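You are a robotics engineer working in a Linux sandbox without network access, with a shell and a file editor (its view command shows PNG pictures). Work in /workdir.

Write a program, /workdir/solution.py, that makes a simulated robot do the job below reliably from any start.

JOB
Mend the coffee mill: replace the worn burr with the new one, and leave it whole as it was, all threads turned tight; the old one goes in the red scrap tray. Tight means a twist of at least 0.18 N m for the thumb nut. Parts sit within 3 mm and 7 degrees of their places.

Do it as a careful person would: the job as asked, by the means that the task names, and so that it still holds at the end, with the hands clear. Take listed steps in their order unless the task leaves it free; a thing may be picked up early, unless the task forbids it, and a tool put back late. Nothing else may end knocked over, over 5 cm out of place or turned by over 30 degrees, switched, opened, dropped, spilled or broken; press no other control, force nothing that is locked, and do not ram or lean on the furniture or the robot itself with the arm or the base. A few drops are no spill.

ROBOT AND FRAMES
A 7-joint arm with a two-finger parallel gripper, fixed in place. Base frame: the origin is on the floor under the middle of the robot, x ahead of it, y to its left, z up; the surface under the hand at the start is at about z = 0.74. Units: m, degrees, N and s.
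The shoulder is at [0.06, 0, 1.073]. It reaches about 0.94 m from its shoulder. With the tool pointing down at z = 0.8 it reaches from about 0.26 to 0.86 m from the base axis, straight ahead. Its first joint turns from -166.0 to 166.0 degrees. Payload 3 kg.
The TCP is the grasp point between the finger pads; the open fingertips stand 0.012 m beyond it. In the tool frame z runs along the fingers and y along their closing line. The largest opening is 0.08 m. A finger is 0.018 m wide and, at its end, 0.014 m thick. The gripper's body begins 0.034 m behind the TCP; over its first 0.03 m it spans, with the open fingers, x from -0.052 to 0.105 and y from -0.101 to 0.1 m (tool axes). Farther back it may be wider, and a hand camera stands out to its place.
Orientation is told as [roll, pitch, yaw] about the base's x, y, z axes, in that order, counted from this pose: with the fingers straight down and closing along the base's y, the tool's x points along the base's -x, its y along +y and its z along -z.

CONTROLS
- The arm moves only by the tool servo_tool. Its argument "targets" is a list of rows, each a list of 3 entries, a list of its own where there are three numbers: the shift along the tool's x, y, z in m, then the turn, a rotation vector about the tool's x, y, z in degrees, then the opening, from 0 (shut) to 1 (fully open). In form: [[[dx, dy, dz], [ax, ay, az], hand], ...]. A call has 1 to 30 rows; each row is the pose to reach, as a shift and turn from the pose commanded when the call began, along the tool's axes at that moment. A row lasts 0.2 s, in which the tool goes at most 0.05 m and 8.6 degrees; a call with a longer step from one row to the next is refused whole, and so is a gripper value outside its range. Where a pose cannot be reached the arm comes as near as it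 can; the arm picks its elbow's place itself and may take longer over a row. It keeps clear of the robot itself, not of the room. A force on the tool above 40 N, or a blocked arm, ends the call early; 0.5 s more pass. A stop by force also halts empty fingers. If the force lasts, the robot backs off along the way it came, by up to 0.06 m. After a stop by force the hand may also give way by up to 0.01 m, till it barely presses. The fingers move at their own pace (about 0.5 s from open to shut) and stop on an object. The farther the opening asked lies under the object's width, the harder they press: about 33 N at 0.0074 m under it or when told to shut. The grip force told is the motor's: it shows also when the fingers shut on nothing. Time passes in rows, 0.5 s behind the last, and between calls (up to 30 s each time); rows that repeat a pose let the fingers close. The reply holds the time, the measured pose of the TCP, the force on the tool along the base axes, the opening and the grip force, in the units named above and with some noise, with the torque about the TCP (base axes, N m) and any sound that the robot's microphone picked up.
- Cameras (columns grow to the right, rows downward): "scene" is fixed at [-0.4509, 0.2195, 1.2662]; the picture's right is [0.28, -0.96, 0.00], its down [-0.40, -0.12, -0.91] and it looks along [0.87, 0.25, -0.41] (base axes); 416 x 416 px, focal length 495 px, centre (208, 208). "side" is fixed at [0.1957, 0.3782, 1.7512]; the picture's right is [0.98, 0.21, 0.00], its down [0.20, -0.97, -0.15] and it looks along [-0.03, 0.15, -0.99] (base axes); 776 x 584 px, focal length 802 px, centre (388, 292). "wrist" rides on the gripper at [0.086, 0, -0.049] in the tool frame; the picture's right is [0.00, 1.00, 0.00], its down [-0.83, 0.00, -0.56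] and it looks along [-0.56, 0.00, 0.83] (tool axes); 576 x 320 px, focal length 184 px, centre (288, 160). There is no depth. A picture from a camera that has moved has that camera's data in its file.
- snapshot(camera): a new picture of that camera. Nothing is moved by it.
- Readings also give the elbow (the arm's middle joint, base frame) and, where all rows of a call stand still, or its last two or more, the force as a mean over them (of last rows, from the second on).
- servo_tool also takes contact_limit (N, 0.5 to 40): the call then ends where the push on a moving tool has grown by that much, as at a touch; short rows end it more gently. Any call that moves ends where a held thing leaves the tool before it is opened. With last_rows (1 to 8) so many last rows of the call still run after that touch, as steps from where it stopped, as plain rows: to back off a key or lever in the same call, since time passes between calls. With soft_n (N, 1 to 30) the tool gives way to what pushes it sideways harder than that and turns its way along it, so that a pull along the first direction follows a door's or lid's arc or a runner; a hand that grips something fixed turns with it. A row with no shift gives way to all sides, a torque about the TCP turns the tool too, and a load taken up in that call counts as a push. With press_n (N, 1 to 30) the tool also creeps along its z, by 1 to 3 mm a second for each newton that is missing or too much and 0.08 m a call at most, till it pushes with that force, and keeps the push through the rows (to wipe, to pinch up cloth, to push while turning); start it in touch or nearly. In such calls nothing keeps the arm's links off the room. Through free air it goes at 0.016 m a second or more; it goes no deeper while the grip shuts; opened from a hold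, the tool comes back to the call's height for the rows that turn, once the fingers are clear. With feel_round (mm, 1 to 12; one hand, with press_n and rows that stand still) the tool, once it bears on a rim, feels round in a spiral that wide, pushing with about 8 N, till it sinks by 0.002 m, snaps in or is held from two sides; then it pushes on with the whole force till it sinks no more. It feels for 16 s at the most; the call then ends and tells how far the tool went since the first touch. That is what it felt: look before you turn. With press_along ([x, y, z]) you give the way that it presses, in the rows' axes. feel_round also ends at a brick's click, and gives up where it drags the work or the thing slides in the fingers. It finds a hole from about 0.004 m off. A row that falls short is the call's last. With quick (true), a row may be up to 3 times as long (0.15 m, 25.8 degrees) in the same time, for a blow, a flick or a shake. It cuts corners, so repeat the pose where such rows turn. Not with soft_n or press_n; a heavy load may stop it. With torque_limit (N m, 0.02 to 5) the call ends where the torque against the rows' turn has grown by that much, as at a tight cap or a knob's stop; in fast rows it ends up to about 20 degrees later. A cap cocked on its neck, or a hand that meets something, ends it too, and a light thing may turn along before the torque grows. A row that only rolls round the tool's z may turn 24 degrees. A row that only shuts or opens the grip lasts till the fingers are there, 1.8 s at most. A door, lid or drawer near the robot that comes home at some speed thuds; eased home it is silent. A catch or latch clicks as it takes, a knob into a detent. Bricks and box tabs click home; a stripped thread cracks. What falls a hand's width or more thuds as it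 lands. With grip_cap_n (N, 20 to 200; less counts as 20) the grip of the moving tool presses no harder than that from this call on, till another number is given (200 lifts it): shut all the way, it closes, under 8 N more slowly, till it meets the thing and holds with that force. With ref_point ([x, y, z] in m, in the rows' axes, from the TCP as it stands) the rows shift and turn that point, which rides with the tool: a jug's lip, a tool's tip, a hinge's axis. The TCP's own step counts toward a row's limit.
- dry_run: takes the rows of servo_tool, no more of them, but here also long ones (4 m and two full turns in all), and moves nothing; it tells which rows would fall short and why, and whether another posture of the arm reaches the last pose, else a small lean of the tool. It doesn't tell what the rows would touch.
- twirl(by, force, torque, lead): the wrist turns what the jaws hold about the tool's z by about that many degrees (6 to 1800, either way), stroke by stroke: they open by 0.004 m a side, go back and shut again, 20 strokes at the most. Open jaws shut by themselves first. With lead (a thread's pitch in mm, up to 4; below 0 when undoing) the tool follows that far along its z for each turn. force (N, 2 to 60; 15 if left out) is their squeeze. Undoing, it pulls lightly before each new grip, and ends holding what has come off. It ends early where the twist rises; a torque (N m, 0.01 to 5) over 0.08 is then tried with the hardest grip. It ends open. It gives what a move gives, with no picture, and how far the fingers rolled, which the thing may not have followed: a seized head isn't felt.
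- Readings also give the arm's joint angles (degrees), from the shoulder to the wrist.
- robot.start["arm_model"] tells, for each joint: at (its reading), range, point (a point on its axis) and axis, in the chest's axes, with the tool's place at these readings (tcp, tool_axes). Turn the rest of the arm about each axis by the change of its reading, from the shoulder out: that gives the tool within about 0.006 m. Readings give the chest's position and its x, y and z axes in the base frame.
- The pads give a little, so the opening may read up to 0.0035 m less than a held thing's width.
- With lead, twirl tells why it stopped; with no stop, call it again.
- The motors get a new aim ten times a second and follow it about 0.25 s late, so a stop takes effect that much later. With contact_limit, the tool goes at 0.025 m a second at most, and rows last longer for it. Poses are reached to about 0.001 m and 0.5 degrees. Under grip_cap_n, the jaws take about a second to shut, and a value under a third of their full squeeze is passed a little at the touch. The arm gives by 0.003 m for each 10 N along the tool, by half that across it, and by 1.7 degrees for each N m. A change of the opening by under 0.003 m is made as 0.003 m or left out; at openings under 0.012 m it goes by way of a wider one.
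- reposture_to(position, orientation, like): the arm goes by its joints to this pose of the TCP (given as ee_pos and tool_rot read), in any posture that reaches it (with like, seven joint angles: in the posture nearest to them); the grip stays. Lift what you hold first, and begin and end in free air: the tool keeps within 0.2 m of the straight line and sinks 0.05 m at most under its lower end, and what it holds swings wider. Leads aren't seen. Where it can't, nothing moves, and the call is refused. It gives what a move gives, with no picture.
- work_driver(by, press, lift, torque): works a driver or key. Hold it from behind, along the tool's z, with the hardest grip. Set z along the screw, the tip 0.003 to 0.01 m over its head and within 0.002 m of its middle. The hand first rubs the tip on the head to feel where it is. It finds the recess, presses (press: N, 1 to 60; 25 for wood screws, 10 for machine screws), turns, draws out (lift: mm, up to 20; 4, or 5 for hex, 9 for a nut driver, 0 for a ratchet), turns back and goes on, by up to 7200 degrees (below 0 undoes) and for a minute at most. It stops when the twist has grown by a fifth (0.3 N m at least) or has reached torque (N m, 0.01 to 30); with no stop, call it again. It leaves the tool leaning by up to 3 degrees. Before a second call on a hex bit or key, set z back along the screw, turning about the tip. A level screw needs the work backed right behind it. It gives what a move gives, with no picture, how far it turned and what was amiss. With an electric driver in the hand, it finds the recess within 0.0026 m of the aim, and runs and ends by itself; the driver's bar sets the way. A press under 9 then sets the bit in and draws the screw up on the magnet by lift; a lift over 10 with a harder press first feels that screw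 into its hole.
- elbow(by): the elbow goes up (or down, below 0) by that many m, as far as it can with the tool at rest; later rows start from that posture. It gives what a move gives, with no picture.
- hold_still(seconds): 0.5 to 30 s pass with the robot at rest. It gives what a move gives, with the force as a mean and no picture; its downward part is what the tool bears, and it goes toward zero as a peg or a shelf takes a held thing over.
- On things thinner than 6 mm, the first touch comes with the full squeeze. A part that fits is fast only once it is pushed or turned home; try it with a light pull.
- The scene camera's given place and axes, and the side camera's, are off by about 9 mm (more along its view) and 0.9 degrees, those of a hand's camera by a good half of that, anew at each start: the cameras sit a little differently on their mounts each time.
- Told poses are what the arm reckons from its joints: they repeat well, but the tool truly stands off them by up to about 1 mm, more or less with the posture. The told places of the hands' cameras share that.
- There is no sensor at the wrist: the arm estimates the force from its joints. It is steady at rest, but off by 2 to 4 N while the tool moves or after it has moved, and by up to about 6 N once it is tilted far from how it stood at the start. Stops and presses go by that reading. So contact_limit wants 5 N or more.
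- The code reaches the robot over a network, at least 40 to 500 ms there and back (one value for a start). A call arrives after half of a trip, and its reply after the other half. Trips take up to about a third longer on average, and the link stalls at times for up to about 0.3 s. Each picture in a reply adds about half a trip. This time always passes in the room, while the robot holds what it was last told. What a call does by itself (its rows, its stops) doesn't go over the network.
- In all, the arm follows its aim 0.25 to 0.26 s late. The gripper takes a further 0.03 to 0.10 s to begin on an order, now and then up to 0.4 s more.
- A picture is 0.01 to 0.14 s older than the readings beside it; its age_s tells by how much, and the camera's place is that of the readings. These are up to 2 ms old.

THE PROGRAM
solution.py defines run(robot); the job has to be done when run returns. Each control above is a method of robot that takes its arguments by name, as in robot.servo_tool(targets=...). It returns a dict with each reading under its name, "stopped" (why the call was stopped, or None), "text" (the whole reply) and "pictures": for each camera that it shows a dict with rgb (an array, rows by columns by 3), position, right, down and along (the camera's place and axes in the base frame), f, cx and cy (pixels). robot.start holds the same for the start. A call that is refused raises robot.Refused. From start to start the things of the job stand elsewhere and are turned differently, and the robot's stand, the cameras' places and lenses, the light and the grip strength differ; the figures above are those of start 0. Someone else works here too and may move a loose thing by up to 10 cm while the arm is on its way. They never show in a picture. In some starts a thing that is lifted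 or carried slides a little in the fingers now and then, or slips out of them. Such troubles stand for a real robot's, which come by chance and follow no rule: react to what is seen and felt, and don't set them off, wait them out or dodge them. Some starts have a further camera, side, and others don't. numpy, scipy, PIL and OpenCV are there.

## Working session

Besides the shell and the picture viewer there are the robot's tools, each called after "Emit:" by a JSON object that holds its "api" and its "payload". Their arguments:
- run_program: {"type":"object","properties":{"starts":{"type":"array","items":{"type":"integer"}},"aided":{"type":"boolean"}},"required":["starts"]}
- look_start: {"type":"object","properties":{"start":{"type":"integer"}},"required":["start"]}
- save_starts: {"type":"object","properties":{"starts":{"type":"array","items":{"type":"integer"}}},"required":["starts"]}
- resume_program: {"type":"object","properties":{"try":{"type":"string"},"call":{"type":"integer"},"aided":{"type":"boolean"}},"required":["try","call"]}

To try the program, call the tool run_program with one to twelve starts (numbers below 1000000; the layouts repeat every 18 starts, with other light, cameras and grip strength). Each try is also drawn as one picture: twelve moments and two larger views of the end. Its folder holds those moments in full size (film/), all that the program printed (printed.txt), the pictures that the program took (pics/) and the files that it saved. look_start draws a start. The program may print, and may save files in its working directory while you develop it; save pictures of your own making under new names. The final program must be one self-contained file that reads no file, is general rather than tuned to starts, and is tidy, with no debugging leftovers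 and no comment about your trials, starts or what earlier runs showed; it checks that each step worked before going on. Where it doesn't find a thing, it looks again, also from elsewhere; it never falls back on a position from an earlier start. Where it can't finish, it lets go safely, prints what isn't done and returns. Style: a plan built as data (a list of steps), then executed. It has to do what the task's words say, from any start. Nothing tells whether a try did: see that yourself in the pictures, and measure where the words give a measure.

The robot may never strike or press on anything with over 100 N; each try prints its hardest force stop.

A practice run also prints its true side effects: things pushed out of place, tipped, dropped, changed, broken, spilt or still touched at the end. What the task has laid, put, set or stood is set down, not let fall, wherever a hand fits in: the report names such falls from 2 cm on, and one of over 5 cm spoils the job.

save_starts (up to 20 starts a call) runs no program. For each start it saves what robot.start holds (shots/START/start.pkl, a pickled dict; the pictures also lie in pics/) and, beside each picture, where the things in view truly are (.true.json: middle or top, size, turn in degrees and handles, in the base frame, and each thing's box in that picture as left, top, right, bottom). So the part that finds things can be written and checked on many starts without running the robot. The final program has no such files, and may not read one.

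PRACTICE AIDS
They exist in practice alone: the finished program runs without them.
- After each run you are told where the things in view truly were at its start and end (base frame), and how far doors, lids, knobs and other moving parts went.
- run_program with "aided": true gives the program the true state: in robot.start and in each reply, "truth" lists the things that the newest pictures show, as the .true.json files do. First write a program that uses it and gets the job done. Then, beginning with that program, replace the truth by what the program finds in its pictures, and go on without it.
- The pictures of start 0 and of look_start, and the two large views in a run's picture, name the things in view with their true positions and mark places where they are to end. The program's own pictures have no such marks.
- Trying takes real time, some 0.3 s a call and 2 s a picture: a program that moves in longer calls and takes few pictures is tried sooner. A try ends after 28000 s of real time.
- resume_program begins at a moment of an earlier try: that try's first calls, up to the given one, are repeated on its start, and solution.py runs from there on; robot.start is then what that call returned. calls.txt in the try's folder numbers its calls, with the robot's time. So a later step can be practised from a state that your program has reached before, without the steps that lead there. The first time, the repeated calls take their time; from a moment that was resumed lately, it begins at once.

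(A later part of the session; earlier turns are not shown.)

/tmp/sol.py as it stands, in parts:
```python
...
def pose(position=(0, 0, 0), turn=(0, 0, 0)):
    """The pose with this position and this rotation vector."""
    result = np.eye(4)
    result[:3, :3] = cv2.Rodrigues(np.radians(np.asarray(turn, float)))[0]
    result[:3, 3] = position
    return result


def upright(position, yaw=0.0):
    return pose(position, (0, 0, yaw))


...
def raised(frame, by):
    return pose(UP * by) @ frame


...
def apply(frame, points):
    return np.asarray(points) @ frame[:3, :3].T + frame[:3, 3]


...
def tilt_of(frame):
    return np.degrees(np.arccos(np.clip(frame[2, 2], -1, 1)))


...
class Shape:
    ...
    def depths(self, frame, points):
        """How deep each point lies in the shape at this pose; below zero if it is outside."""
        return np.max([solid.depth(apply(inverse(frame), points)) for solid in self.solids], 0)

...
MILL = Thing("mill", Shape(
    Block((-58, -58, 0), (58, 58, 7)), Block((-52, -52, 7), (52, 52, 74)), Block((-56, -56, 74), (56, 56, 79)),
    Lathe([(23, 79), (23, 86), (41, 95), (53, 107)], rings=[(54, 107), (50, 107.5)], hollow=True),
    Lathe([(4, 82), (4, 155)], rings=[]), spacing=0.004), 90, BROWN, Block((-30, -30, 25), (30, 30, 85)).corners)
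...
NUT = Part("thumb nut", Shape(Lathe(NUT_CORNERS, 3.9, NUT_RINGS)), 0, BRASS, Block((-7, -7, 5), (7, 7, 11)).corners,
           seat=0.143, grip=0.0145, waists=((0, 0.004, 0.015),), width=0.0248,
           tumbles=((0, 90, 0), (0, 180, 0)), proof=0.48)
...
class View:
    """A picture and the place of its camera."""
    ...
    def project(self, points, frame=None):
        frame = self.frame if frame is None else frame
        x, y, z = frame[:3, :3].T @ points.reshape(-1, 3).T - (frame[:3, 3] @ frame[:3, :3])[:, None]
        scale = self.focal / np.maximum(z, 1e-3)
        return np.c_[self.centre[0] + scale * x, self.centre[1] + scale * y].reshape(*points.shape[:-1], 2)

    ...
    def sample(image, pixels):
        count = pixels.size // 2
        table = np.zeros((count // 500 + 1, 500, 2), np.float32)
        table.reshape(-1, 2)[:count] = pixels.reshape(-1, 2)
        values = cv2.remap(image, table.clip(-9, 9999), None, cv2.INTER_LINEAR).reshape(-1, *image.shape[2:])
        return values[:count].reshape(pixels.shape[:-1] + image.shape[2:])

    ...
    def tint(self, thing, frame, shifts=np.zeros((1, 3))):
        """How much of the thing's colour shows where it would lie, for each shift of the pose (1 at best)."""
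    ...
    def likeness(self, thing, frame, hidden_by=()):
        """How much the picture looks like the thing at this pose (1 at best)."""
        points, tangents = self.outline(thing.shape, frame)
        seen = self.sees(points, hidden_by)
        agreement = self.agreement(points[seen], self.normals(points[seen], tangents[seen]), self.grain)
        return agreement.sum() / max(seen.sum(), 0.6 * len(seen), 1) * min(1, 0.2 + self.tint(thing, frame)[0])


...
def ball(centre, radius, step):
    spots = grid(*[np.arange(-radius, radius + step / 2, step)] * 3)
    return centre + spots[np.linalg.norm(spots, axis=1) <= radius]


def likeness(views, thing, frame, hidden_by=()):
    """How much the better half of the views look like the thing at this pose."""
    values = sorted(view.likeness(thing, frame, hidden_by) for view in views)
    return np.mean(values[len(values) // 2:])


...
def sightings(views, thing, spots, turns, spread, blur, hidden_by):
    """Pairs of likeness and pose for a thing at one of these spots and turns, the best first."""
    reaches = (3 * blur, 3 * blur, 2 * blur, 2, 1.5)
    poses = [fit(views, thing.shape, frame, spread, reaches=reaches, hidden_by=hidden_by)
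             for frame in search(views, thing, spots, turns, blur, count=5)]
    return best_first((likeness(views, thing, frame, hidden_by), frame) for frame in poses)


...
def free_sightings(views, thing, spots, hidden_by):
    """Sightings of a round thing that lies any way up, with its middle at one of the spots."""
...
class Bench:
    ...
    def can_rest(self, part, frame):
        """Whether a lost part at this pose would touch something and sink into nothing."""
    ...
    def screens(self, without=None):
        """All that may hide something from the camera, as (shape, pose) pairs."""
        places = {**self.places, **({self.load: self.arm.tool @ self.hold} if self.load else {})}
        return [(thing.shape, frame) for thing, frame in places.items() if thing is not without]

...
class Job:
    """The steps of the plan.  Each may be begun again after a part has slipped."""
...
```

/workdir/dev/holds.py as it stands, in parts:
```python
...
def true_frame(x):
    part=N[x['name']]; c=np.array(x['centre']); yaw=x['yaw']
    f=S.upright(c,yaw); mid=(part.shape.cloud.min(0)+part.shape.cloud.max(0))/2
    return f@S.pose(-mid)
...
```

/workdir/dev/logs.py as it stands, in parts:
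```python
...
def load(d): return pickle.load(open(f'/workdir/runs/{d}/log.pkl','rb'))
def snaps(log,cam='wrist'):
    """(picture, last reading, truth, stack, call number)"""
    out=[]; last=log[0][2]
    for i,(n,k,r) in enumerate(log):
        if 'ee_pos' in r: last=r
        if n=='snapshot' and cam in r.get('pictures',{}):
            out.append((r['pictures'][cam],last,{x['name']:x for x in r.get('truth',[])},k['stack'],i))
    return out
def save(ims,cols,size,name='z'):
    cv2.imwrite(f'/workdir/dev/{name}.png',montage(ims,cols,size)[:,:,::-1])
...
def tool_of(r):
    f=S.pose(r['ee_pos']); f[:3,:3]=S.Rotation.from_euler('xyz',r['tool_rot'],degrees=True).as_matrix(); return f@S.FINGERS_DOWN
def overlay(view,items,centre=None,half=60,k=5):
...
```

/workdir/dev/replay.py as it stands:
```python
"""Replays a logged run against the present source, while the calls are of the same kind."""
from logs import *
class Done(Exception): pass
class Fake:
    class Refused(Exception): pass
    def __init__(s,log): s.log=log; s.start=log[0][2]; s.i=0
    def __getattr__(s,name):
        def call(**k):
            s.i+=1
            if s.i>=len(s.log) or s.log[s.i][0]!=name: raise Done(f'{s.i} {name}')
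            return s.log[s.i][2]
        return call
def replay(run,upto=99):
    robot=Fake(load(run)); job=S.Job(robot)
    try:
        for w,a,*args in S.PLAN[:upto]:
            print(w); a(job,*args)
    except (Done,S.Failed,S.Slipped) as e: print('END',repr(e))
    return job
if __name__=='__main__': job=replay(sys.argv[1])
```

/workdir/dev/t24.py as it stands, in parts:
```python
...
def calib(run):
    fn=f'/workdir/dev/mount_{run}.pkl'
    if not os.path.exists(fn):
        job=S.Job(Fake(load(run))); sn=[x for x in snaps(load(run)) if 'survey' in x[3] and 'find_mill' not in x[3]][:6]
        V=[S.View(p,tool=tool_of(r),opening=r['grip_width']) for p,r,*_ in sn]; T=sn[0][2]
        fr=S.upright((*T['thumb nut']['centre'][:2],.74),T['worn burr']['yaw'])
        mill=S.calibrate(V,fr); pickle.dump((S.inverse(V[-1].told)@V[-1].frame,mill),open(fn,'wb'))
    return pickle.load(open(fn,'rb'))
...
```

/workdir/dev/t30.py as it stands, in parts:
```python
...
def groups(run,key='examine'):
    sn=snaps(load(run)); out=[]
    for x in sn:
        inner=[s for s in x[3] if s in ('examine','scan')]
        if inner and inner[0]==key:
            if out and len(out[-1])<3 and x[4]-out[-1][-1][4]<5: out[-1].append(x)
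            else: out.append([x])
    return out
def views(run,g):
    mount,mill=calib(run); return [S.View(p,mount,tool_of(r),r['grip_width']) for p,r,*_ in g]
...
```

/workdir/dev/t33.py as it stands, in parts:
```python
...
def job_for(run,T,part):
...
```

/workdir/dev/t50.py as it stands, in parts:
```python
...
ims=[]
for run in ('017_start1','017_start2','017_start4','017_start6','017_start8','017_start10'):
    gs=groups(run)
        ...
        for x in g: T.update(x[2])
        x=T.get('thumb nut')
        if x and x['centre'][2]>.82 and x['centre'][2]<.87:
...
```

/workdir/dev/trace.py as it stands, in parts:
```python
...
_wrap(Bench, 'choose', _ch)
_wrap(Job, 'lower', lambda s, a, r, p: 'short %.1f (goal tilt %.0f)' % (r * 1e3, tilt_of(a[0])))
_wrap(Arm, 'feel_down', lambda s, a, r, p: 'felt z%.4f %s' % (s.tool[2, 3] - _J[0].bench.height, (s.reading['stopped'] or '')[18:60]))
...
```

View /workdir/dev/z.png

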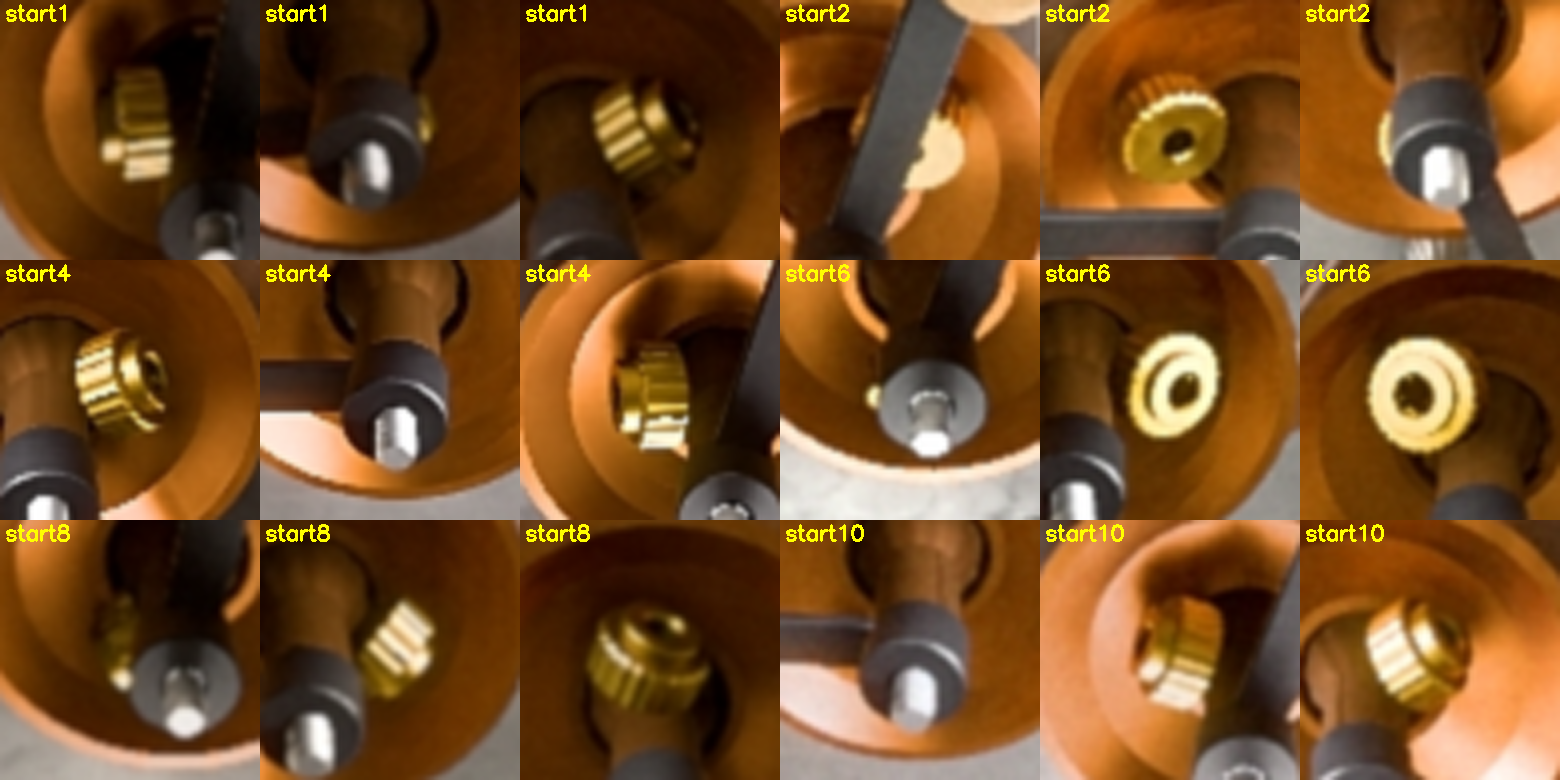

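```bash
cd /workdir/dev; cat > t51.py <<'EOF'
from t33 import *
ims=[]
ANY=S.replace(S.NUT,colour=S.ANY_COLOUR)
for run in ('017_start1','017_start2','017_start4','017_start6','017_start8','017_start10'):
    for g in groups(run):
        T={}
        for x in g: T.update(x[2])
        x=T.get('thumb nut')
        if x and x['centre'][2]>.82 and x['centre'][2]<.87:
            job=job_for(run,T,S.NUT); V=views(run,g); sc=job.bench.screens()
            c=np.array(x['centre']); mid=S.pose((0,0,-.0075))
            turns=[S.upright((0,0,0),t)@S.pose(turn=(0,x['tilt'],0))@mid for t in range(0,360,6)]
            f=S.sightings(V,ANY,S.ball(c,.002,.001),turns,S.LOOSE,1,sc)
            s,fr=f[0]
            print(run,'%.2f'%s,'tilt %.0f'%S.tilt_of(fr),x['tilt'],np.round(S.apply(fr,(0,0,.0075))-c,4),[round(float(v.likeness(ANY,fr,sc)),2) for v in V],'tint',[round(float(v.tint(S.NUT,fr)[0]),2) for v in V],job.bench.can_rest(S.NUT,fr),[p.name for p in job.places])
            for v in V:
                print('    ',np.round(v.sample(v.colour,v.project(S.apply(fr,S.NUT.patch))).T,2)[:2].tolist())
                ims.append((run[4:],overlay(v,[(S.NUT.shape,fr)],x['centre'],32,4)))
            break
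save(ims,6,(260,260))
EOF
python t51.py
```

```text
017_start1 0.46 tilt 101 104 [ 0.0008  0.0004 -0.0006] [0.54, 0.05, 0.38] tint [0.8, 0.03, 0.49] True ['mill', 'scrap tray', 'new burr', 'worn burr']
     [[0.18000000715255737, 0.1599999964237213, 0.28999999165534973, 0.3499999940395355, 0.25999999046325684, 0.25999999046325684, 0.46000000834465027, 0.4099999964237213], [0.4399999976158142, 0.30000001192092896, 0.9800000190734863, 1.3899999856948853, 0.8100000023841858, 0.949999988079071, 1.059999942779541, 1.3200000524520874]]
     [[0.14000000059604645, 0.1599999964237213, 0.05000000074505806, 0.2199999988079071, 0.23000000417232513, 0.23000000417232513, 0.20999999344348907, 0.23999999463558197], [0.18000000715255737, 0.10000000149011612, 0.05999999865889549, 0.11999999731779099, 0.23000000417232513, 0.12999999523162842, 0.10999999940395355, 0.1599999964237213]]
     [[0.3199999928474426, 0.28999999165534973, 0.6200000047683716, 0.5199999809265137, 0.7400000095367432, 0.1899999976158142, 0.6899999976158142, 0.4399999976158142], [1.2599999904632568, 1.190000057220459, 0.9900000095367432, 1.1699999570846558, 0.8199999928474426, 0.699999988079071, 0.6399999856948853, 1.5499999523162842]]
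017_start2 0.45 tilt 21 25 [ 0.0001 -0.0014 -0.    ] [0.29, 0.62, 0.27] tint [0.06, 0.74, 0.0] True ['mill', 'scrap tray', 'new burr', 'worn burr']
     [[0.03999999910593033, 0.029999999329447746, 0.5299999713897705, 0.12999999523162842, 0.07000000029802322, 0.029999999329447746, 0.15000000596046448, 0.10000000149011612], [0.03999999910593033, 0.05000000074505806, 1.2999999523162842, 0.27000001072883606, 0.10000000149011612, 0.05000000074505806, 0.28999999165534973, 0.23000000417232513]]
     [[0.3100000023841858, 0.30000001192092896, 0.5400000214576721, 0.3700000047683716, 0.3100000023841858, 0.25999999046325684, 0.10999999940395355, 0.17000000178813934], [1.7799999713897705, 1.7799999713897705, 1.4299999475479126, 0.8700000047683716, 0.7900000214576721, 1.5, 0.2800000011920929, 0.5299999713897705]]
     [[0.029999999329447746, 0.019999999552965164, 0.029999999329447746, 0.05000000074505806, 0.09000000357627869, 0.07999999821186066, 0.11999999731779099, 0.14000000059604645], [0.03999999910593033, 0.03999999910593033, 0.05000000074505806, 0.09000000357627869, 0.10000000149011612, 0.07000000029802322, 0.07000000029802322, 0.07999999821186066]]
017_start4 0.44 tilt 106 108 [-0.0025 -0.0004 -0.0009] [0.38, 0.04, 0.51] tint [0.69, 0.01, 0.75] True ['mill', 'scrap tray', 'new burr', 'worn burr']
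     [[0.25, 0.14000000059604645, 0.5099999904632568, 0.4000000059604645, 0.6399999856948853, 0.23999999463558197, 0.3799999952316284, 0.30000001192092896], [0.7699999809265137, 0.3799999952316284, 1.25, 1.7000000476837158, 1.340000033378601, 0.7599999904632568, 1.1200000047683716, 1.600000023841858]]
     [[0.11999999731779099, 0.07000000029802322, 0.20999999344348907, 0.17000000178813934, 0.05000000074505806, 0.07999999821186066, 0.17000000178813934, 0.47999998927116394], [-0.009999999776482582, -0.03999999910593033, 0.029999999329447746, 0.019999999552965164, -0.019999999552965164, -0.029999999329447746, -0.0, 0.30000001192092896]]
     [[0.25, 0.019999999552965164, 0.3100000023841858, 0.28999999165534973, 0.23000000417232513, 0.15000000596046448, 0.7699999809265137, 0.3700000047683716], [0.7099999785423279, 0.12999999523162842, 1.559999942779541, 1.5499999523162842, 1.149999976158142, 0.7300000190734863, 1.0, 1.5399999618530273]]
017_start6 0.77 tilt 156 151 [ 0.0012 -0.0012 -0.0006] [0.24, 0.79, 0.75] tint [0.02, 0.44, 0.51] True ['mill', 'scrap tray', 'new burr', 'worn burr']
     [[0.05999999865889549, 0.18000000715255737, 0.10000000149011612, 0.5299999713897705, 0.05999999865889549, 0.029999999329447746, 0.009999999776482582, 0.019999999552965164], [0.05000000074505806, 0.1599999964237213, 0.18000000715255737, 1.0800000429153442, 0.07000000029802322, 0.029999999329447746, 0.029999999329447746, 0.029999999329447746]]
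     [[0.14000000059604645, 0.5400000214576721, 0.07999999821186066, 0.09000000357627869, 0.029999999329447746, 0.009999999776482582, 0.029999999329447746, 0.3799999952316284], [0.6000000238418579, 1.2200000286102295, 0.36000001430511475, 0.44999998807907104, 0.18000000715255737, 0.18000000715255737, 0.25, 1.4700000286102295]]
     [[0.1599999964237213, 0.1599999964237213, 0.14000000059604645, 0.1599999964237213, 0.09000000357627869, 0.07000000029802322, 0.05999999865889549, 0.03999999910593033], [0.5, 0.5, 0.5199999809265137, 0.5299999713897705, 0.25999999046325684, 0.27000001072883606, 0.1899999976158142, 0.20999999344348907]]
017_start8 0.47 tilt 106 103 [ 0.0006 -0.0002  0.0018] [0.2, 0.47, 0.48] tint [0.51, 0.42, 0.75] True ['mill', 'scrap tray', 'new burr', 'worn burr']
     [[0.05999999865889549, 0.07000000029802322, 0.3199999928474426, 0.41999998688697815, 0.23000000417232513, 0.09000000357627869, 0.49000000953674316, 0.3799999952316284], [0.05999999865889549, 0.05999999865889549, 1.559999942779541, 1.3899999856948853, 0.5099999904632568, 0.07999999821186066, 1.059999942779541, 1.3600000143051147]]
     [[0.1599999964237213, 0.1599999964237213, 0.3100000023841858, 0.17000000178813934, 0.07000000029802322, 0.09000000357627869, 0.28999999165534973, 0.30000001192092896], [0.28999999165534973, 0.33000001311302185, 1.3600000143051147, 0.1899999976158142, 0.14000000059604645, 0.20999999344348907, 1.6699999570846558, 1.2200000286102295]]
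     [[0.10000000149011612, 0.25, 0.3100000023841858, 0.44999998807907104, 0.4000000059604645, 0.3400000035762787, 0.4699999988079071, 0.3799999952316284], [0.23999999463558197, 1.649999976158142, 1.5399999618530273, 1.5299999713897705, 1.4199999570846558, 1.190000057220459, 1.3200000524520874, 1.5199999809265137]]
017_start10 0.49 tilt 102 104 [-0.0012  0.0008 -0.001 ] [-0.05, 0.47, 0.5] tint [0.06, 0.49, 0.38] True ['mill', 'scrap tray', 'new burr', 'worn burr']
     [[0.07000000029802322, 0.009999999776482582, 0.14000000059604645, 0.28999999165534973, 0.019999999552965164, 0.07000000029802322, 0.30000001192092896, 0.3799999952316284], [-0.019999999552965164, -0.009999999776482582, -0.009999999776482582, 0.10000000149011612, -0.009999999776482582, -0.009999999776482582, 0.10000000149011612, 0.3799999952316284]]
     [[0.27000001072883606, 0.07000000029802322, 0.4399999976158142, 0.4399999976158142, 0.36000001430511475, 0.27000001072883606, 0.6600000262260437, 0.550000011920929], [0.3700000047683716, 0.10000000149011612, 1.9700000286102295, 1.8899999856948853, 1.0399999618530273, 1.059999942779541, 1.6100000143051147, 1.9500000476837158]]
     [[0.20999999344348907, 0.05000000074505806, 0.5199999809265137, 0.4000000059604645, 0.49000000953674316, 0.11999999731779099, 0.5600000023841858, 0.2800000011920929], [0.3400000035762787, 0.14000000059604645, 1.7400000095367432, 2.1600000858306885, 1.399999976158142, 0.23000000417232513, 1.8799999952316284, 1.340000033378601]]
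```

View /workdir/dev/z.png

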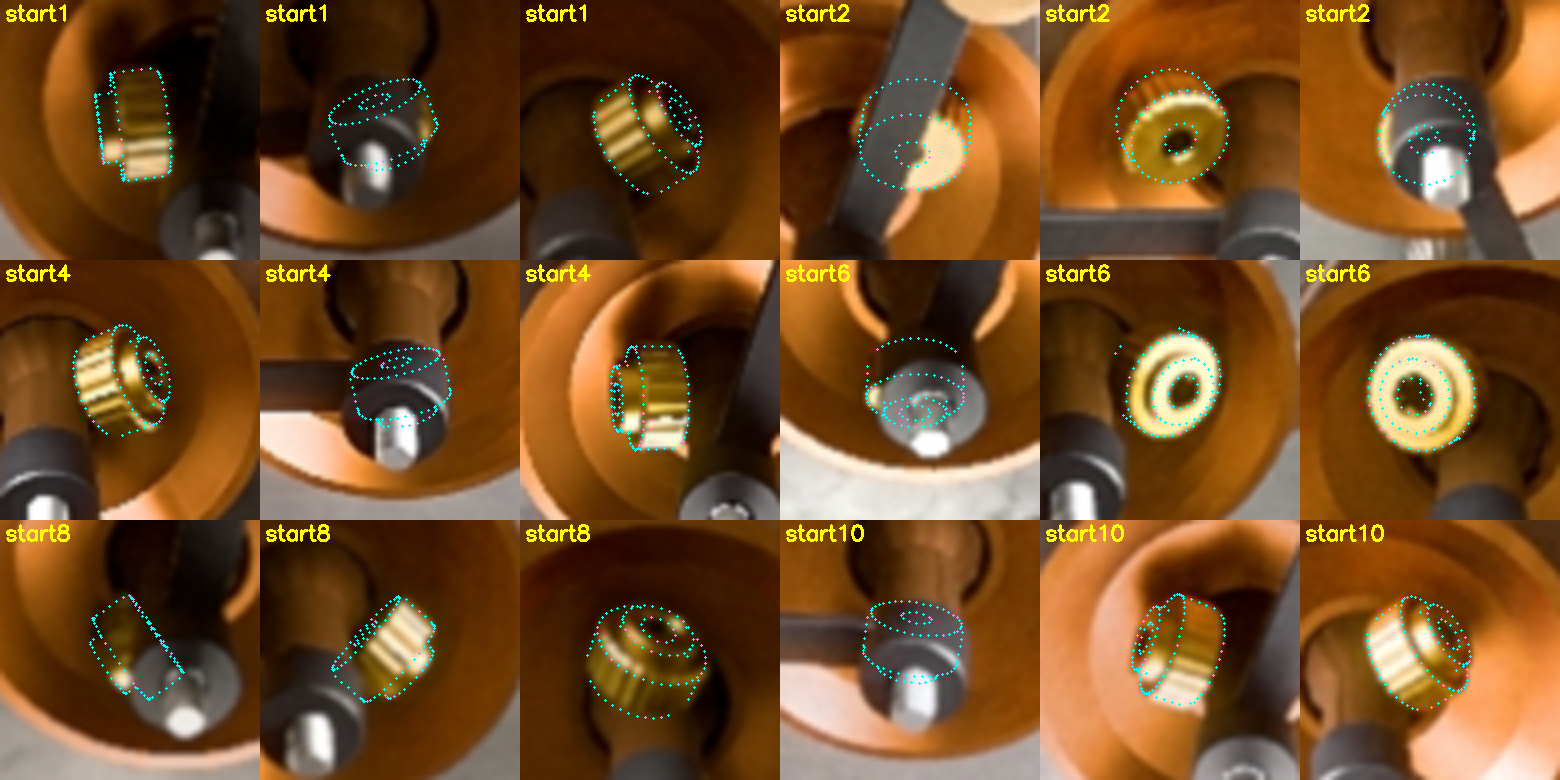

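```bash
cd /workdir/dev; grep -v '^$' ../runs/017_start12/printed.txt | cut -c1-200 | head -90; cat t24.py | head -20; grep -n "def true_frame" -A10 *.py | head -30
```

```text
# survey 0.0   spot mill [(0.67, 0), (0.38, 0), (0.35, 0)] (0.6732 0.0326 0.7400 t0 y0) 
  spot leaflet stand [(0.91, 0), (0.53, 0), (0.5, 0)] (0.9522 0.0486 0.7401 t0 y1) 
  spot scrap tray [(0.76, 0), (0.34, 0), (0.25, 0)] (0.6553 -0.1320 0.7401 t0 y-2) 
  spot new burr [(0.47, 0), (0.26, 0), (0.22, 0)] (0.7579 -0.0884 0.7401 t0 y0) 
# take thumb nut 42.1 -0.5 0.1 0.8 1.4 2.2 3.0 3.9 4.3 5.2 5.6 6.5 
# drops 177.1 
# drop thumb nut 1 177.1   carry stance 0.000 sw0 lean-0 [0.641 0.029 0.927]
  SLIP thumb nut at 0.029 from mill, z 0.187 clock 185.6 TRUE c[0.649, 0.025, 0.842] t87 y114.0
DROP thumb nut r 0.028 -> r 0.021 z 0.102 t87
  examine thumb nut [(0.52, 86), (0.01, 180)] ('(0.6404 0.0229 0.8413 t86 y14)', array([0.6476, 0.025 , 0.8417])) TRUE c[0.649, 0.025, 0.842] t87 y114.0
  plan_grasp None
  plan_grasp stance 0.191 sw60 lean33 [0.652 0.026 0.854]
  carry stance 0.182 sw0 lean54 [0.681 0.198 0.768]
  hold moved [1.4 0.1 1.9] [-0.  -2.8 -0. ]
  short -0.6 (goal tilt 65)
  examine thumb nut [(0.77, 0), (0.62, 180), (0.42, 90)] ('(0.6785 0.2090 0.7401 t0 y0)', array([0.6785, 0.209 , 0.7476])) TRUE c[0.679, 0.209, 0.747] t0 y76.0
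  plan_grasp stance 0.000 sw0 lean-0 [0.679 0.209 0.755]
  spot thumb nut [(0.83, 0), (0.22, 0), (0.2, 0)] (0.6772 0.2078 0.7401 t0 y-0) 
  RECOVERED real 835
# drop thumb nut 0 314.8   carry stance 0.006 sw0 lean0 [0.599 0.061 0.905]
  SLIP thumb nut at 0.078 from mill, z 0.165 clock 323.2 TRUE c[0.533, 0.063, 0.749] t174 y154.0
DROP thumb nut r 0.078 -> r 0.141 z 0.007 t180
  lying thumb nut [(0.76, 0), (0.74, 180), (0.3, 90)] (0.5310 0.0532 0.7401 t0 y-0)
  examine thumb nut [(0.73, 0), (0.67, 180), (0.39, 90)] ('(0.5304 0.0534 0.7401 t0 y-0)', array([0.5304, 0.0534, 0.7476])) TRUE c[0.531, 0.054, 0.747] t180 y-166.0
  plan_grasp stance 0.000 sw0 lean-0 [0.53  0.053 0.755]
  spot thumb nut [(0.93, 0), (0.06, 0), (0.0, 0)] (0.5292 0.0534 0.7401 t0 y0) 
  plan_grasp None
  plan_grasp stance 0.245 sw0 lean-15 [0.533 0.054 0.756]
  carry stance 0.299 sw0 lean39 [0.686 0.205 0.757]
  hold moved [1.5 0.  2.4] [-0.   2.9  0. ]
  short 0.6 (goal tilt 126)
  examine thumb nut [(0.74, 0), (0.67, 180), (0.42, 90)] ('(0.6784 0.1896 0.7401 t0 y-0)', array([0.6784, 0.1896, 0.7476])) TRUE c[0.679, 0.19, 0.747] t180 y-105.0
  plan_grasp stance 0.002 sw0 lean-0 [0.678 0.19  0.755]
  spot thumb nut [(0.86, 0), (0.06, 0), (0.05, 0)] (0.6781 0.1905 0.7401 t0 y-0) 
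  plan_grasp None
  plan_grasp stance 0.249 sw-30 lean-15 [0.68  0.188 0.756]
  carry stance 0.304 sw0 lean33 [0.688 0.204 0.757]
  hold moved [0.9 0.  1.5] [-0.   2.9  0. ]
  short -0.0 (goal tilt 132)
  examine thumb nut [(0.68, 0), (0.62, 180), (0.33, 0)] ('(0.6707 0.1978 0.7401 t0 y-0)', array([0.6707, 0.1978, 0.7476])) TRUE c[0.671, 0.198, 0.747] t180 y-18.0
  plan_grasp stance 0.002 sw0 lean-0 [0.671 0.198 0.755]
  spot thumb nut [(0.85, 0), (0.09, 0), (0.0, 0)] (0.6701 0.1989 0.7401 t0 y-0) 
  plan_grasp None
  plan_grasp stance 0.247 sw0 lean-21 [0.673 0.199 0.757]
  carry stance 0.286 sw0 lean39 [0.686 0.205 0.757]
  hold moved [0.5 0.  1. ] [ 0.   0.2 -0. ]
  short -0.3 (goal tilt 120)
  examine thumb nut [(0.68, 180), (0.64, 0), (0.36, 90)] ('(0.6756 0.1858 0.7551 t180 y-180)', array([0.6756, 0.1858, 0.7476])) TRUE c[0.675, 0.187, 0.747] t180 y44.0
GROUP FAILED thumb nut harness: too many picks or too late TRUE c[0.675, 0.187, 0.747] t180 y44.0
# drops 647.3 
# drop crank 1 647.3   plan_grasp stance 0.011 sw0 lean-0 [0.669 0.029 0.882]
  on spindle crank -1.8 0.8
  carry stance 0.009 sw0 lean-0 [0.644 0.03  0.927]
  SLIP crank at 0.026 from mill, z 0.188 clock 674.3 TRUE c[0.666, -0.01, 0.836] t175 y-61.0
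DROP crank r 0.026 -> r 0.039 z 0.096 t177
  examine crank [(0.18, 90), (0.17, 3), (0.16, 153)] NO TRUE c[0.666, -0.01, 0.836] t177 y-60.0
  lying crank [(0.43, 168), (0.39, 168), (0.37, 90)] (0.6215 0.0597 0.7866 t168 y-93)
  lying crank [(0.29, 90), (0.23, 90), (0.23, 73)] (0.6113 0.0008 0.7513 t90 y90)
  lying crank [(0.29, 90), (0.26, 73), (0.18, 168)] (0.9610 -0.0617 0.7513 t90 y14)
  lying crank [(0.17, 0), (0.15, 168), (0.15, 0)] (0.6735 0.0975 0.7401 t0 y-145)
  lying crank [(0.35, 73), (0.34, 73), (0.34, 73)] (0.6257 0.3485 0.7501 t73 y167)
GROUP FAILED crank harness: too many scans TRUE c[0.666, -0.01, 0.836] t177 y-60.0
# scrap worn burr 909.1   plan_grasp stance 0.020 sw0 lean-0 [0.669 0.029 0.865]
  on spindle worn burr 2.0 
  carry stance 0.000 sw0 lean-0 [ 0.655 -0.132  0.787]
  hold moved [0.5 0.3 1.3] [-0.3 -0.3 -0. ]
  spot scrap tray [(0.81, 0), (0.27, 0), (0.23, 0)] (0.6572 -0.1373 0.7401 t0 y-2) 
  short 0.8 (goal tilt 0)
# drops 966.8 
# drop new burr 1 966.8 
# drop new burr 0 966.8 
# drop new burr 1 966.8 
# put_on new burr 966.8   plan_grasp stance 0.008 sw0 lean-10 [ 0.758 -0.088  0.784]
  spot new burr [(0.62, 0), (0.3, 0), (0.27, 0)] (0.7572 -0.0874 0.7401 t0 y0) 
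  carry stance 0.019 sw0 lean-10 [0.669 0.029 0.866]
  short 21.0 (goal tilt 0)
  felt z0.1259 
  on spindle new burr 1.7 
The mill has its new burr, and the worn one is in the scrap tray.
# withdraw 1012.7 
real 5312 s, cpu 815 s
from holds import *
from replay import Fake, Done
def calib(run):
    fn=f'/workdir/dev/mount_{run}.pkl'
    if not os.path.exists(fn):
        job=S.Job(Fake(load(run))); sn=[x for x in snaps(load(run)) if 'survey' in x[3] and 'find_mill' not in x[3]][:6]
        V=[S.View(p,tool=tool_of(r),opening=r['grip_width']) for p,r,*_ in sn]; T=sn[0][2]
        fr=S.upright((*T['thumb nut']['centre'][:2],.74),T['worn burr']['yaw'])
        mill=S.calibrate(V,fr); pickle.dump((S.inverse(V[-1].told)@V[-1].frame,mill),open(fn,'wb'))
    return pickle.load(open(fn,'rb'))
if __name__=='__main__':
    ims=[]
    for run in sys.argv[1:]:
        mount,mill=calib(run); sn=[x for x in snaps(load(run)) if 'survey' in x[3]]
        sn=sn[:4]+(sn[-3:] if len(sn)>9 else [])
        for p,r,T,st,i in sn:
            v=S.View(p,mount,tool_of(r),r['grip_width']); 
            if 'new burr' not in T: continue
            f=true_frame(T['new burr']); f[2,3]=.74
            f=S.fit([v],S.NEW_BURR.shape,f,(.001,.001,0,0,0,0))
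holds.py:4:def true_frame(x):
holds.py-5-    part=N[x['name']]; c=np.array(x['centre']); yaw=x['yaw']
holds.py-6-    f=S.upright(c,yaw); mid=(part.shape.cloud.min(0)+part.shape.cloud.max(0))/2
holds.py-7-    return f@S.pose(-mid)
holds.py-8-def mount_of(run):
holds.py-9-    fn=f'/workdir/dev/mount_{run}.pkl'
holds.py-10-    if not os.path.exists(fn):
holds.py-11-        from replay import replay
holds.py-12-        job=replay(run,1); pickle.dump((job.sight.mount,job.places[S.MILL]),open(fn,'wb'))
holds.py-13-    return pickle.load(open(fn,'rb'))
holds.py-14-def cases(run):
```

```bash
cd /workdir/dev; cat > t52.py <<'EOF'
from t33 import *
ims=[]
for run in ('017_start1','017_start12'):
    for key in ('examine','scan'):
      for g in groups(run,key):
        T={}
        for x in g: T.update(x[2])
        x=T.get('mill crank'); c=np.mean([y[1]['ee_pos'] for y in g],0)
        if x and x['tilt']>150 and np.linalg.norm(c[:2]-x['centre'][:2])<(.06 if key=='examine' else .15):
            print(run,key,g[0][4],x['centre'],x['tilt'],x['yaw'],len(g),np.round(c,3))
            for v in views(run,g): ims.append((run[4:]+' %d'%g[0][4],overlay(v,[],x['centre'],80 if key=='examine' else 50,3)))
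save(ims[:18],6,(260,260))
EOF
python t52.py
```

```text
017_start1 scan 182 [0.473, 0.381, 0.748] 163 71.0 3 [0.599 0.436 0.961]
017_start12 examine 284 [0.666, -0.01, 0.836] 177 -60.0 3 [0.67  0.029 0.95 ]
017_start12 scan 294 [0.666, -0.01, 0.836] 177 -60.0 3 [0.643 0.03  0.96 ]
017_start12 scan 302 [0.666, -0.01, 0.836] 177 -60.0 3 [ 0.617 -0.112  0.96 ]
017_start12 scan 310 [0.666, -0.01, 0.836] 177 -60.0 3 [ 0.777 -0.064  0.96 ]
```

View /workdir/dev/z.png

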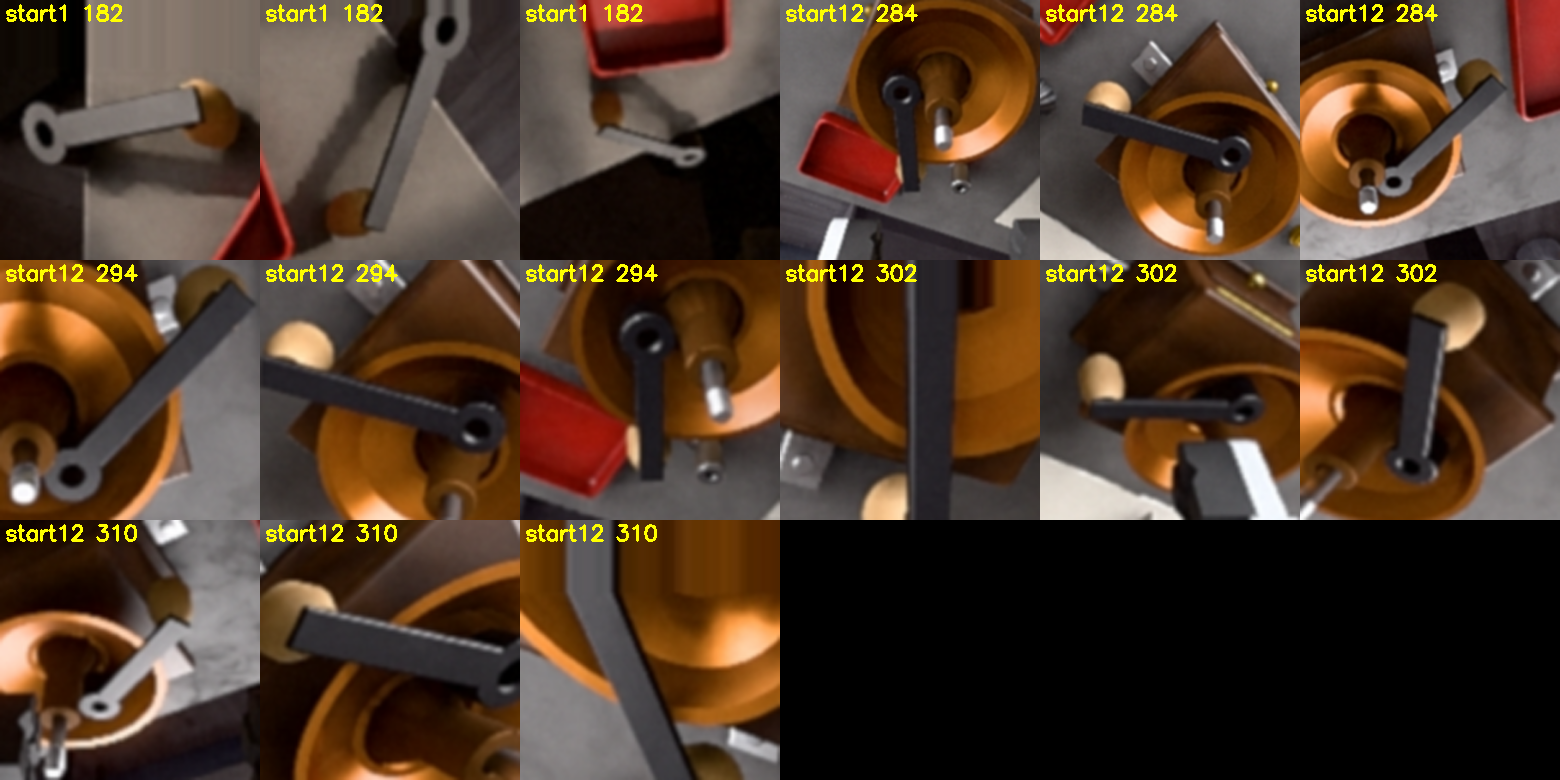

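```bash
cd /workdir/dev; cat > t53.py <<'EOF'
"""list of hopper examine groups"""
from t33 import *
import glob
out=[]
for d in sorted(glob.glob('/workdir/runs/01[3-7]_*/log.pkl')):
    run=d.split('/')[-2]
    try: gs=groups(run)
    except Exception as e: print(run,e); continue
    if not gs: continue
    mount,mill=calib(run); sn=snaps(load(run))
    for g in gs:
        T={}
        for x in sn:
            if x[4]<=g[-1][4]: T.update(x[2])
        c=np.mean([x[1]['ee_pos'] for x in g],0)-(0,0,.1)
        now={}
        for x in g: now.update(x[2])
        hop=c[2]>.82 and np.linalg.norm(c[:2]-mill[:2,3])<.04
        out.append(dict(run=run,call=g[0][4],c=c,hop=hop,T=T,now=now,g=[(p,r) for p,r,*_ in g],mount=mount,mill=mill))
        if hop: print(run,g[0][4],len(g),{n:(round(float(np.linalg.norm(np.subtract(now[n]['centre'][:2],mill[:2,3]))),3),round(now[n]['centre'][2]-.74,3),now[n]['tilt']) for n in N if n in now and np.linalg.norm(np.subtract(now[n]['centre'][:2],mill[:2,3]))<.09})
pickle.dump(out,open('/tmp/groups.pkl','wb')); print(len(out))
EOF
python t53.py
```

```text
013_start18 184 3 {'new burr': (0.001, 0.104, 0)}
013_start20 201 3 {'new burr': (0.002, 0.104, 0)}
013_start20 233 3 {'new burr': (0.002, 0.104, 0)}
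013_start20 351 3 {'new burr': (0.002, 0.104, 0)}
014_start33 154 3 {'new burr': (0.0, 0.104, 0)}
014_start33 167 3 {'new burr': (0.0, 0.104, 0)}
014_start33 192 3 {'new burr': (0.0, 0.104, 0)}
014_start36 150 3 {'new burr': (0.001, 0.104, 0)}
014_start36 236 3 {'mill crank': (0.035, 0.141, 5), 'new burr': (0.001, 0.104, 0)}
014_start40 162 3 {}
014_start41 114 3 {'mill crank': (0.013, 0.11, 91), 'worn burr': (0.0, 0.104, 0)}
015_start36 289 3 {'thumb nut': (0.001, 0.15, 0), 'mill crank': (0.035, 0.142, 0), 'new burr': (0.001, 0.104, 0)}
015_start42 112 3 {'worn burr': (0.0, 0.104, 0)}
015_start46 341 3 {'thumb nut': (0.0, 0.15, 0), 'mill crank': (0.034, 0.142, 0), 'new burr': (0.0, 0.104, 0)}
016_start49 146 3 {'new burr': (0.015, 0.115, 33)}
016_start49 161 3 {'new burr': (0.016, 0.115, 33)}
016_start49 178 3 {'new burr': (0.016, 0.115, 33)}
016_start49 195 3 {'new burr': (0.016, 0.115, 32)}
016_start49 212 3 {'new burr': (0.016, 0.115, 32)}
016_start49 229 3 {'new burr': (0.016, 0.115, 31)}
016_start49 246 3 {'new burr': (0.016, 0.115, 31)}
016_start49 263 3 {'new burr': (0.016, 0.115, 31)}
016_start49 280 3 {'new burr': (0.016, 0.115, 31)}
016_start49 297 3 {'new burr': (0.016, 0.115, 31)}
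016_start54 27 3 {'thumb nut': (0.001, 0.15, 0), 'mill crank': (0.035, 0.142, 0), 'worn burr': (0.001, 0.104, 0)}
016_start54 454 3 {'thumb nut': (0.001, 0.15, 0), 'mill crank': (0.034, 0.142, 0), 'new burr': (0.001, 0.104, 0)}
016_start55 168 3 {'new burr': (0.001, 0.104, 0)}
016_start56 123 3 {'mill crank': (0.051, 0.08, 112), 'worn burr': (0.001, 0.104, 0)}
016_start58 129 3 {'worn burr': (0.0, 0.104, 0)}
017_start1 104 3 {'thumb nut': (0.019, 0.101, 104), 'mill crank': (0.035, 0.141, 4), 'worn burr': (0.002, 0.104, 0)}
017_start1 165 3 {'thumb nut': (0.019, 0.101, 104), 'worn burr': (0.002, 0.104, 0)}
017_start10 104 3 {'thumb nut': (0.021, 0.101, 104), 'mill crank': (0.036, 0.141, 4), 'worn burr': (0.001, 0.104, 0)}
017_start10 164 3 {'thumb nut': (0.021, 0.101, 104), 'mill crank': (0.014, 0.11, 89), 'worn burr': (0.001, 0.104, 0)}
017_start12 101 3 {'thumb nut': (0.021, 0.102, 87), 'mill crank': (0.036, 0.141, 4), 'worn burr': (0.002, 0.104, 0)}
017_start12 284 3 {'mill crank': (0.039, 0.096, 177), 'worn burr': (0.002, 0.104, 0)}
017_start2 103 3 {'thumb nut': (0.024, 0.098, 25), 'mill crank': (0.035, 0.141, 4), 'worn burr': (0.001, 0.104, 0)}
017_start2 198 3 {'thumb nut': (0.012, 0.096, 95), 'new burr': (0.018, 0.115, 9)}
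017_start2 240 3 {'thumb nut': (0.012, 0.096, 95), 'new burr': (0.051, 0.13, 0)}
017_start2 264 3 {'thumb nut': (0.012, 0.096, 95), 'new burr': (0.022, 0.119, 33)}
017_start3 102 3 {'thumb nut': (0.025, 0.099, 157), 'mill crank': (0.035, 0.141, 4), 'worn burr': (0.001, 0.104, 0)}
017_start3 157 3 {'thumb nut': (0.018, 0.096, 164), 'new burr': (0.032, 0.127, 18)}
017_start3 229 3 {'thumb nut': (0.018, 0.096, 164), 'new burr': (0.024, 0.119, 38)}
017_start4 102 3 {'thumb nut': (0.021, 0.102, 108), 'mill crank': (0.036, 0.141, 4), 'worn burr': (0.002, 0.104, 0)}
017_start4 165 3 {'thumb nut': (0.021, 0.102, 108), 'worn burr': (0.002, 0.104, 0)}
017_start5 104 3 {'thumb nut': (0.064, 0.093, 90), 'mill crank': (0.035, 0.141, 4), 'worn burr': (0.001, 0.104, 0)}
017_start5 167 3 {'thumb nut': (0.064, 0.093, 90), 'worn burr': (0.001, 0.104, 0)}
017_start6 104 3 {'thumb nut': (0.025, 0.105, 151), 'mill crank': (0.034, 0.141, 4), 'worn burr': (0.002, 0.104, 0)}
017_start6 170 3 {'thumb nut': (0.025, 0.104, 151), 'worn burr': (0.002, 0.104, 0)}
017_start6 264 3 {'thumb nut': (0.025, 0.104, 151), 'mill crank': (0.04, 0.123, 0), 'worn burr': (0.002, 0.104, 0)}
017_start6 283 3 {'thumb nut': (0.026, 0.104, 155), 'mill crank': (0.019, 0.117, 29), 'worn burr': (0.002, 0.104, 0)}
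017_start7 102 3 {'thumb nut': (0.024, 0.098, 23), 'mill crank': (0.035, 0.141, 4), 'worn burr': (0.001, 0.104, 0)}
017_start7 153 3 {'mill crank': (0.035, 0.141, 4), 'worn burr': (0.001, 0.104, 0)}
017_start7 176 3 {'worn burr': (0.001, 0.104, 0)}
017_start8 103 3 {'thumb nut': (0.022, 0.102, 103), 'mill crank': (0.034, 0.141, 4), 'worn burr': (0.002, 0.104, 0)}
017_start8 177 3 {'thumb nut': (0.022, 0.102, 104), 'worn burr': (0.002, 0.104, 0)}
017_start8 218 3 {'thumb nut': (0.016, 0.099, 39), 'new burr': (0.016, 0.115, 27)}
165
```

```bash
cd /workdir/dev; cat > t54.py <<'EOF'
from t33 import *
G=pickle.load(open('/tmp/groups.pkl','rb'))
def setup(e,part):
    job=S.Job(Fake([('start',{},START)])); P=job.places; mill=P[S.MILL]=e['mill']; T=e['T']
    job.bench.seats={p:S.raised(mill,p.seat) for p in (S.NUT,S.CRANK,S.WORN_BURR,S.NEW_BURR)}
    if 'scrap' in T: P[S.TRAY]=S.upright((*T['scrap']['top'][:2],.74),T['scrap']['yaw'])
    for n,p in N.items():
        if p is not part and n in e['now'] and T[n]['tilt']<6: P[p]=true_frame(T[n])
    V=[S.View(p,e['mount'],tool_of(r),r['grip_width']) for p,r in e['g']]
    job.sight.look_round=lambda *a:V
    return job,V
START=load('017_start12')[0][2]
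if __name__=='__main__':
  PALE=S.replace(S.NUT,colour=((0.02,0.2,-3),(0.47,2.4,1)))
  k=int(sys.argv[1]); seen=set()
  for i,e in enumerate([e for e in G if e['hop']]):
    if e['run']=='016_start49' and e['call']>170 or i%2!=k: continue
    job,V=setup(e,S.NUT); mill=e['mill']; b=job.bench; t=time.time()
    spots=S.ball(mill[:3,3]+(0,0,.11),.06,.003); spots=spots[(S.MILL.shape.depths(mill,spots)<-.005)]
    x=e['now'].get('thumb nut'); res=[]
    for model in (PALE,):
        f=[(s,fr) for s,fr in S.free_sightings(V,model,spots,b.screens()) if b.can_rest(S.NUT,fr)]
        res.append([(round(float(s),2),round(S.tilt_of(fr)),x and round(float(np.linalg.norm(S.apply(fr,(0,0,.0075))-x['centre'])),3)) for s,fr in f[:3]])
    print(e['run'],e['call'],x and (x['tilt'],round(x['centre'][2]-.74,3)),res,'%.0fs'%(time.time()-t),flush=True)
EOF
(timeout 550 python t54.py 0 > /tmp/a0.txt & timeout 550 python t54.py 1 > /tmp/a1.txt; wait); sort /tmp/a0.txt /tmp/a1.txt
```

```text
013_start18 184 (0, 0.007) [[(0.34, 118, 0.222), (0.25, 115, 0.195), (0.13, 106, 0.169)]] 102s
013_start20 201 (0, 0.007) [[(0.35, 58, 0.233), (0.24, 57, 0.215), (0.19, 75, 0.213)]] 51s
013_start20 233 (0, 0.007) [[(0.32, 89, 0.216), (0.26, 116, 0.239), (0.18, 104, 0.219)]] 48s
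013_start20 351 (0, 0.007) [[(0.31, 61, 0.233), (0.27, 58, 0.216), (0.17, 76, 0.212)]] 48s
014_start33 154 (0, 0.007) [[(0.28, 71, 0.246), (0.28, 80, 0.218), (0.17, 95, 0.214)]] 45s
014_start33 167 (0, 0.007) [[(0.3, 72, 0.246), (0.16, 101, 0.217)]] 53s
014_start33 192 (0, 0.007) [[(0.27, 111, 0.248), (0.1, 123, 0.222)]] 43s
014_start36 150 (0, 0.007) [[(0.28, 83, 0.199), (0.28, 140, 0.237), (0.24, 94, 0.182)]] 54s
014_start36 236 (0, 0.007) [[(0.32, 93, 0.177), (0.2, 134, 0.248)]] 56s
014_start40 162 (0, 0.007) [[(0.45, 88, 0.198), (0.35, 111, 0.194), (0.34, 125, 0.204)]] 82s
014_start41 114 (0, 0.007) [[(0.52, 77, 0.214), (0.34, 117, 0.236), (0.21, 121, 0.222)]] 44s
015_start36 289 (0, 0.15) [[(0.48, 95, 0.073), (0.37, 78, 0.083), (0.32, 41, 0.01)]] 52s
015_start42 112 (0, 0.007) [[(0.3, 116, 0.198), (0.22, 93, 0.157), (0.11, 122, 0.203)]] 84s
015_start46 341 (0, 0.15) [[(0.52, 100, 0.061), (0.45, 45, 0.033), (0.22, 89, 0.081)]] 98s
016_start49 146 (0, 0.007) [[(0.34, 120, 0.234), (0.33, 120, 0.237)]] 53s
016_start49 161 (0, 0.007) [[(0.26, 81, 0.196), (0.13, 115, 0.235)]] 49s
016_start54 27 (0, 0.15) [[(0.34, 80, 0.085), (0.33, 109, 0.029), (0.28, 93, 0.084)]] 53s
016_start54 454 (0, 0.15) [[(0.28, 108, 0.019), (0.27, 116, 0.041), (0.19, 68, 0.08)]] 53s
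```

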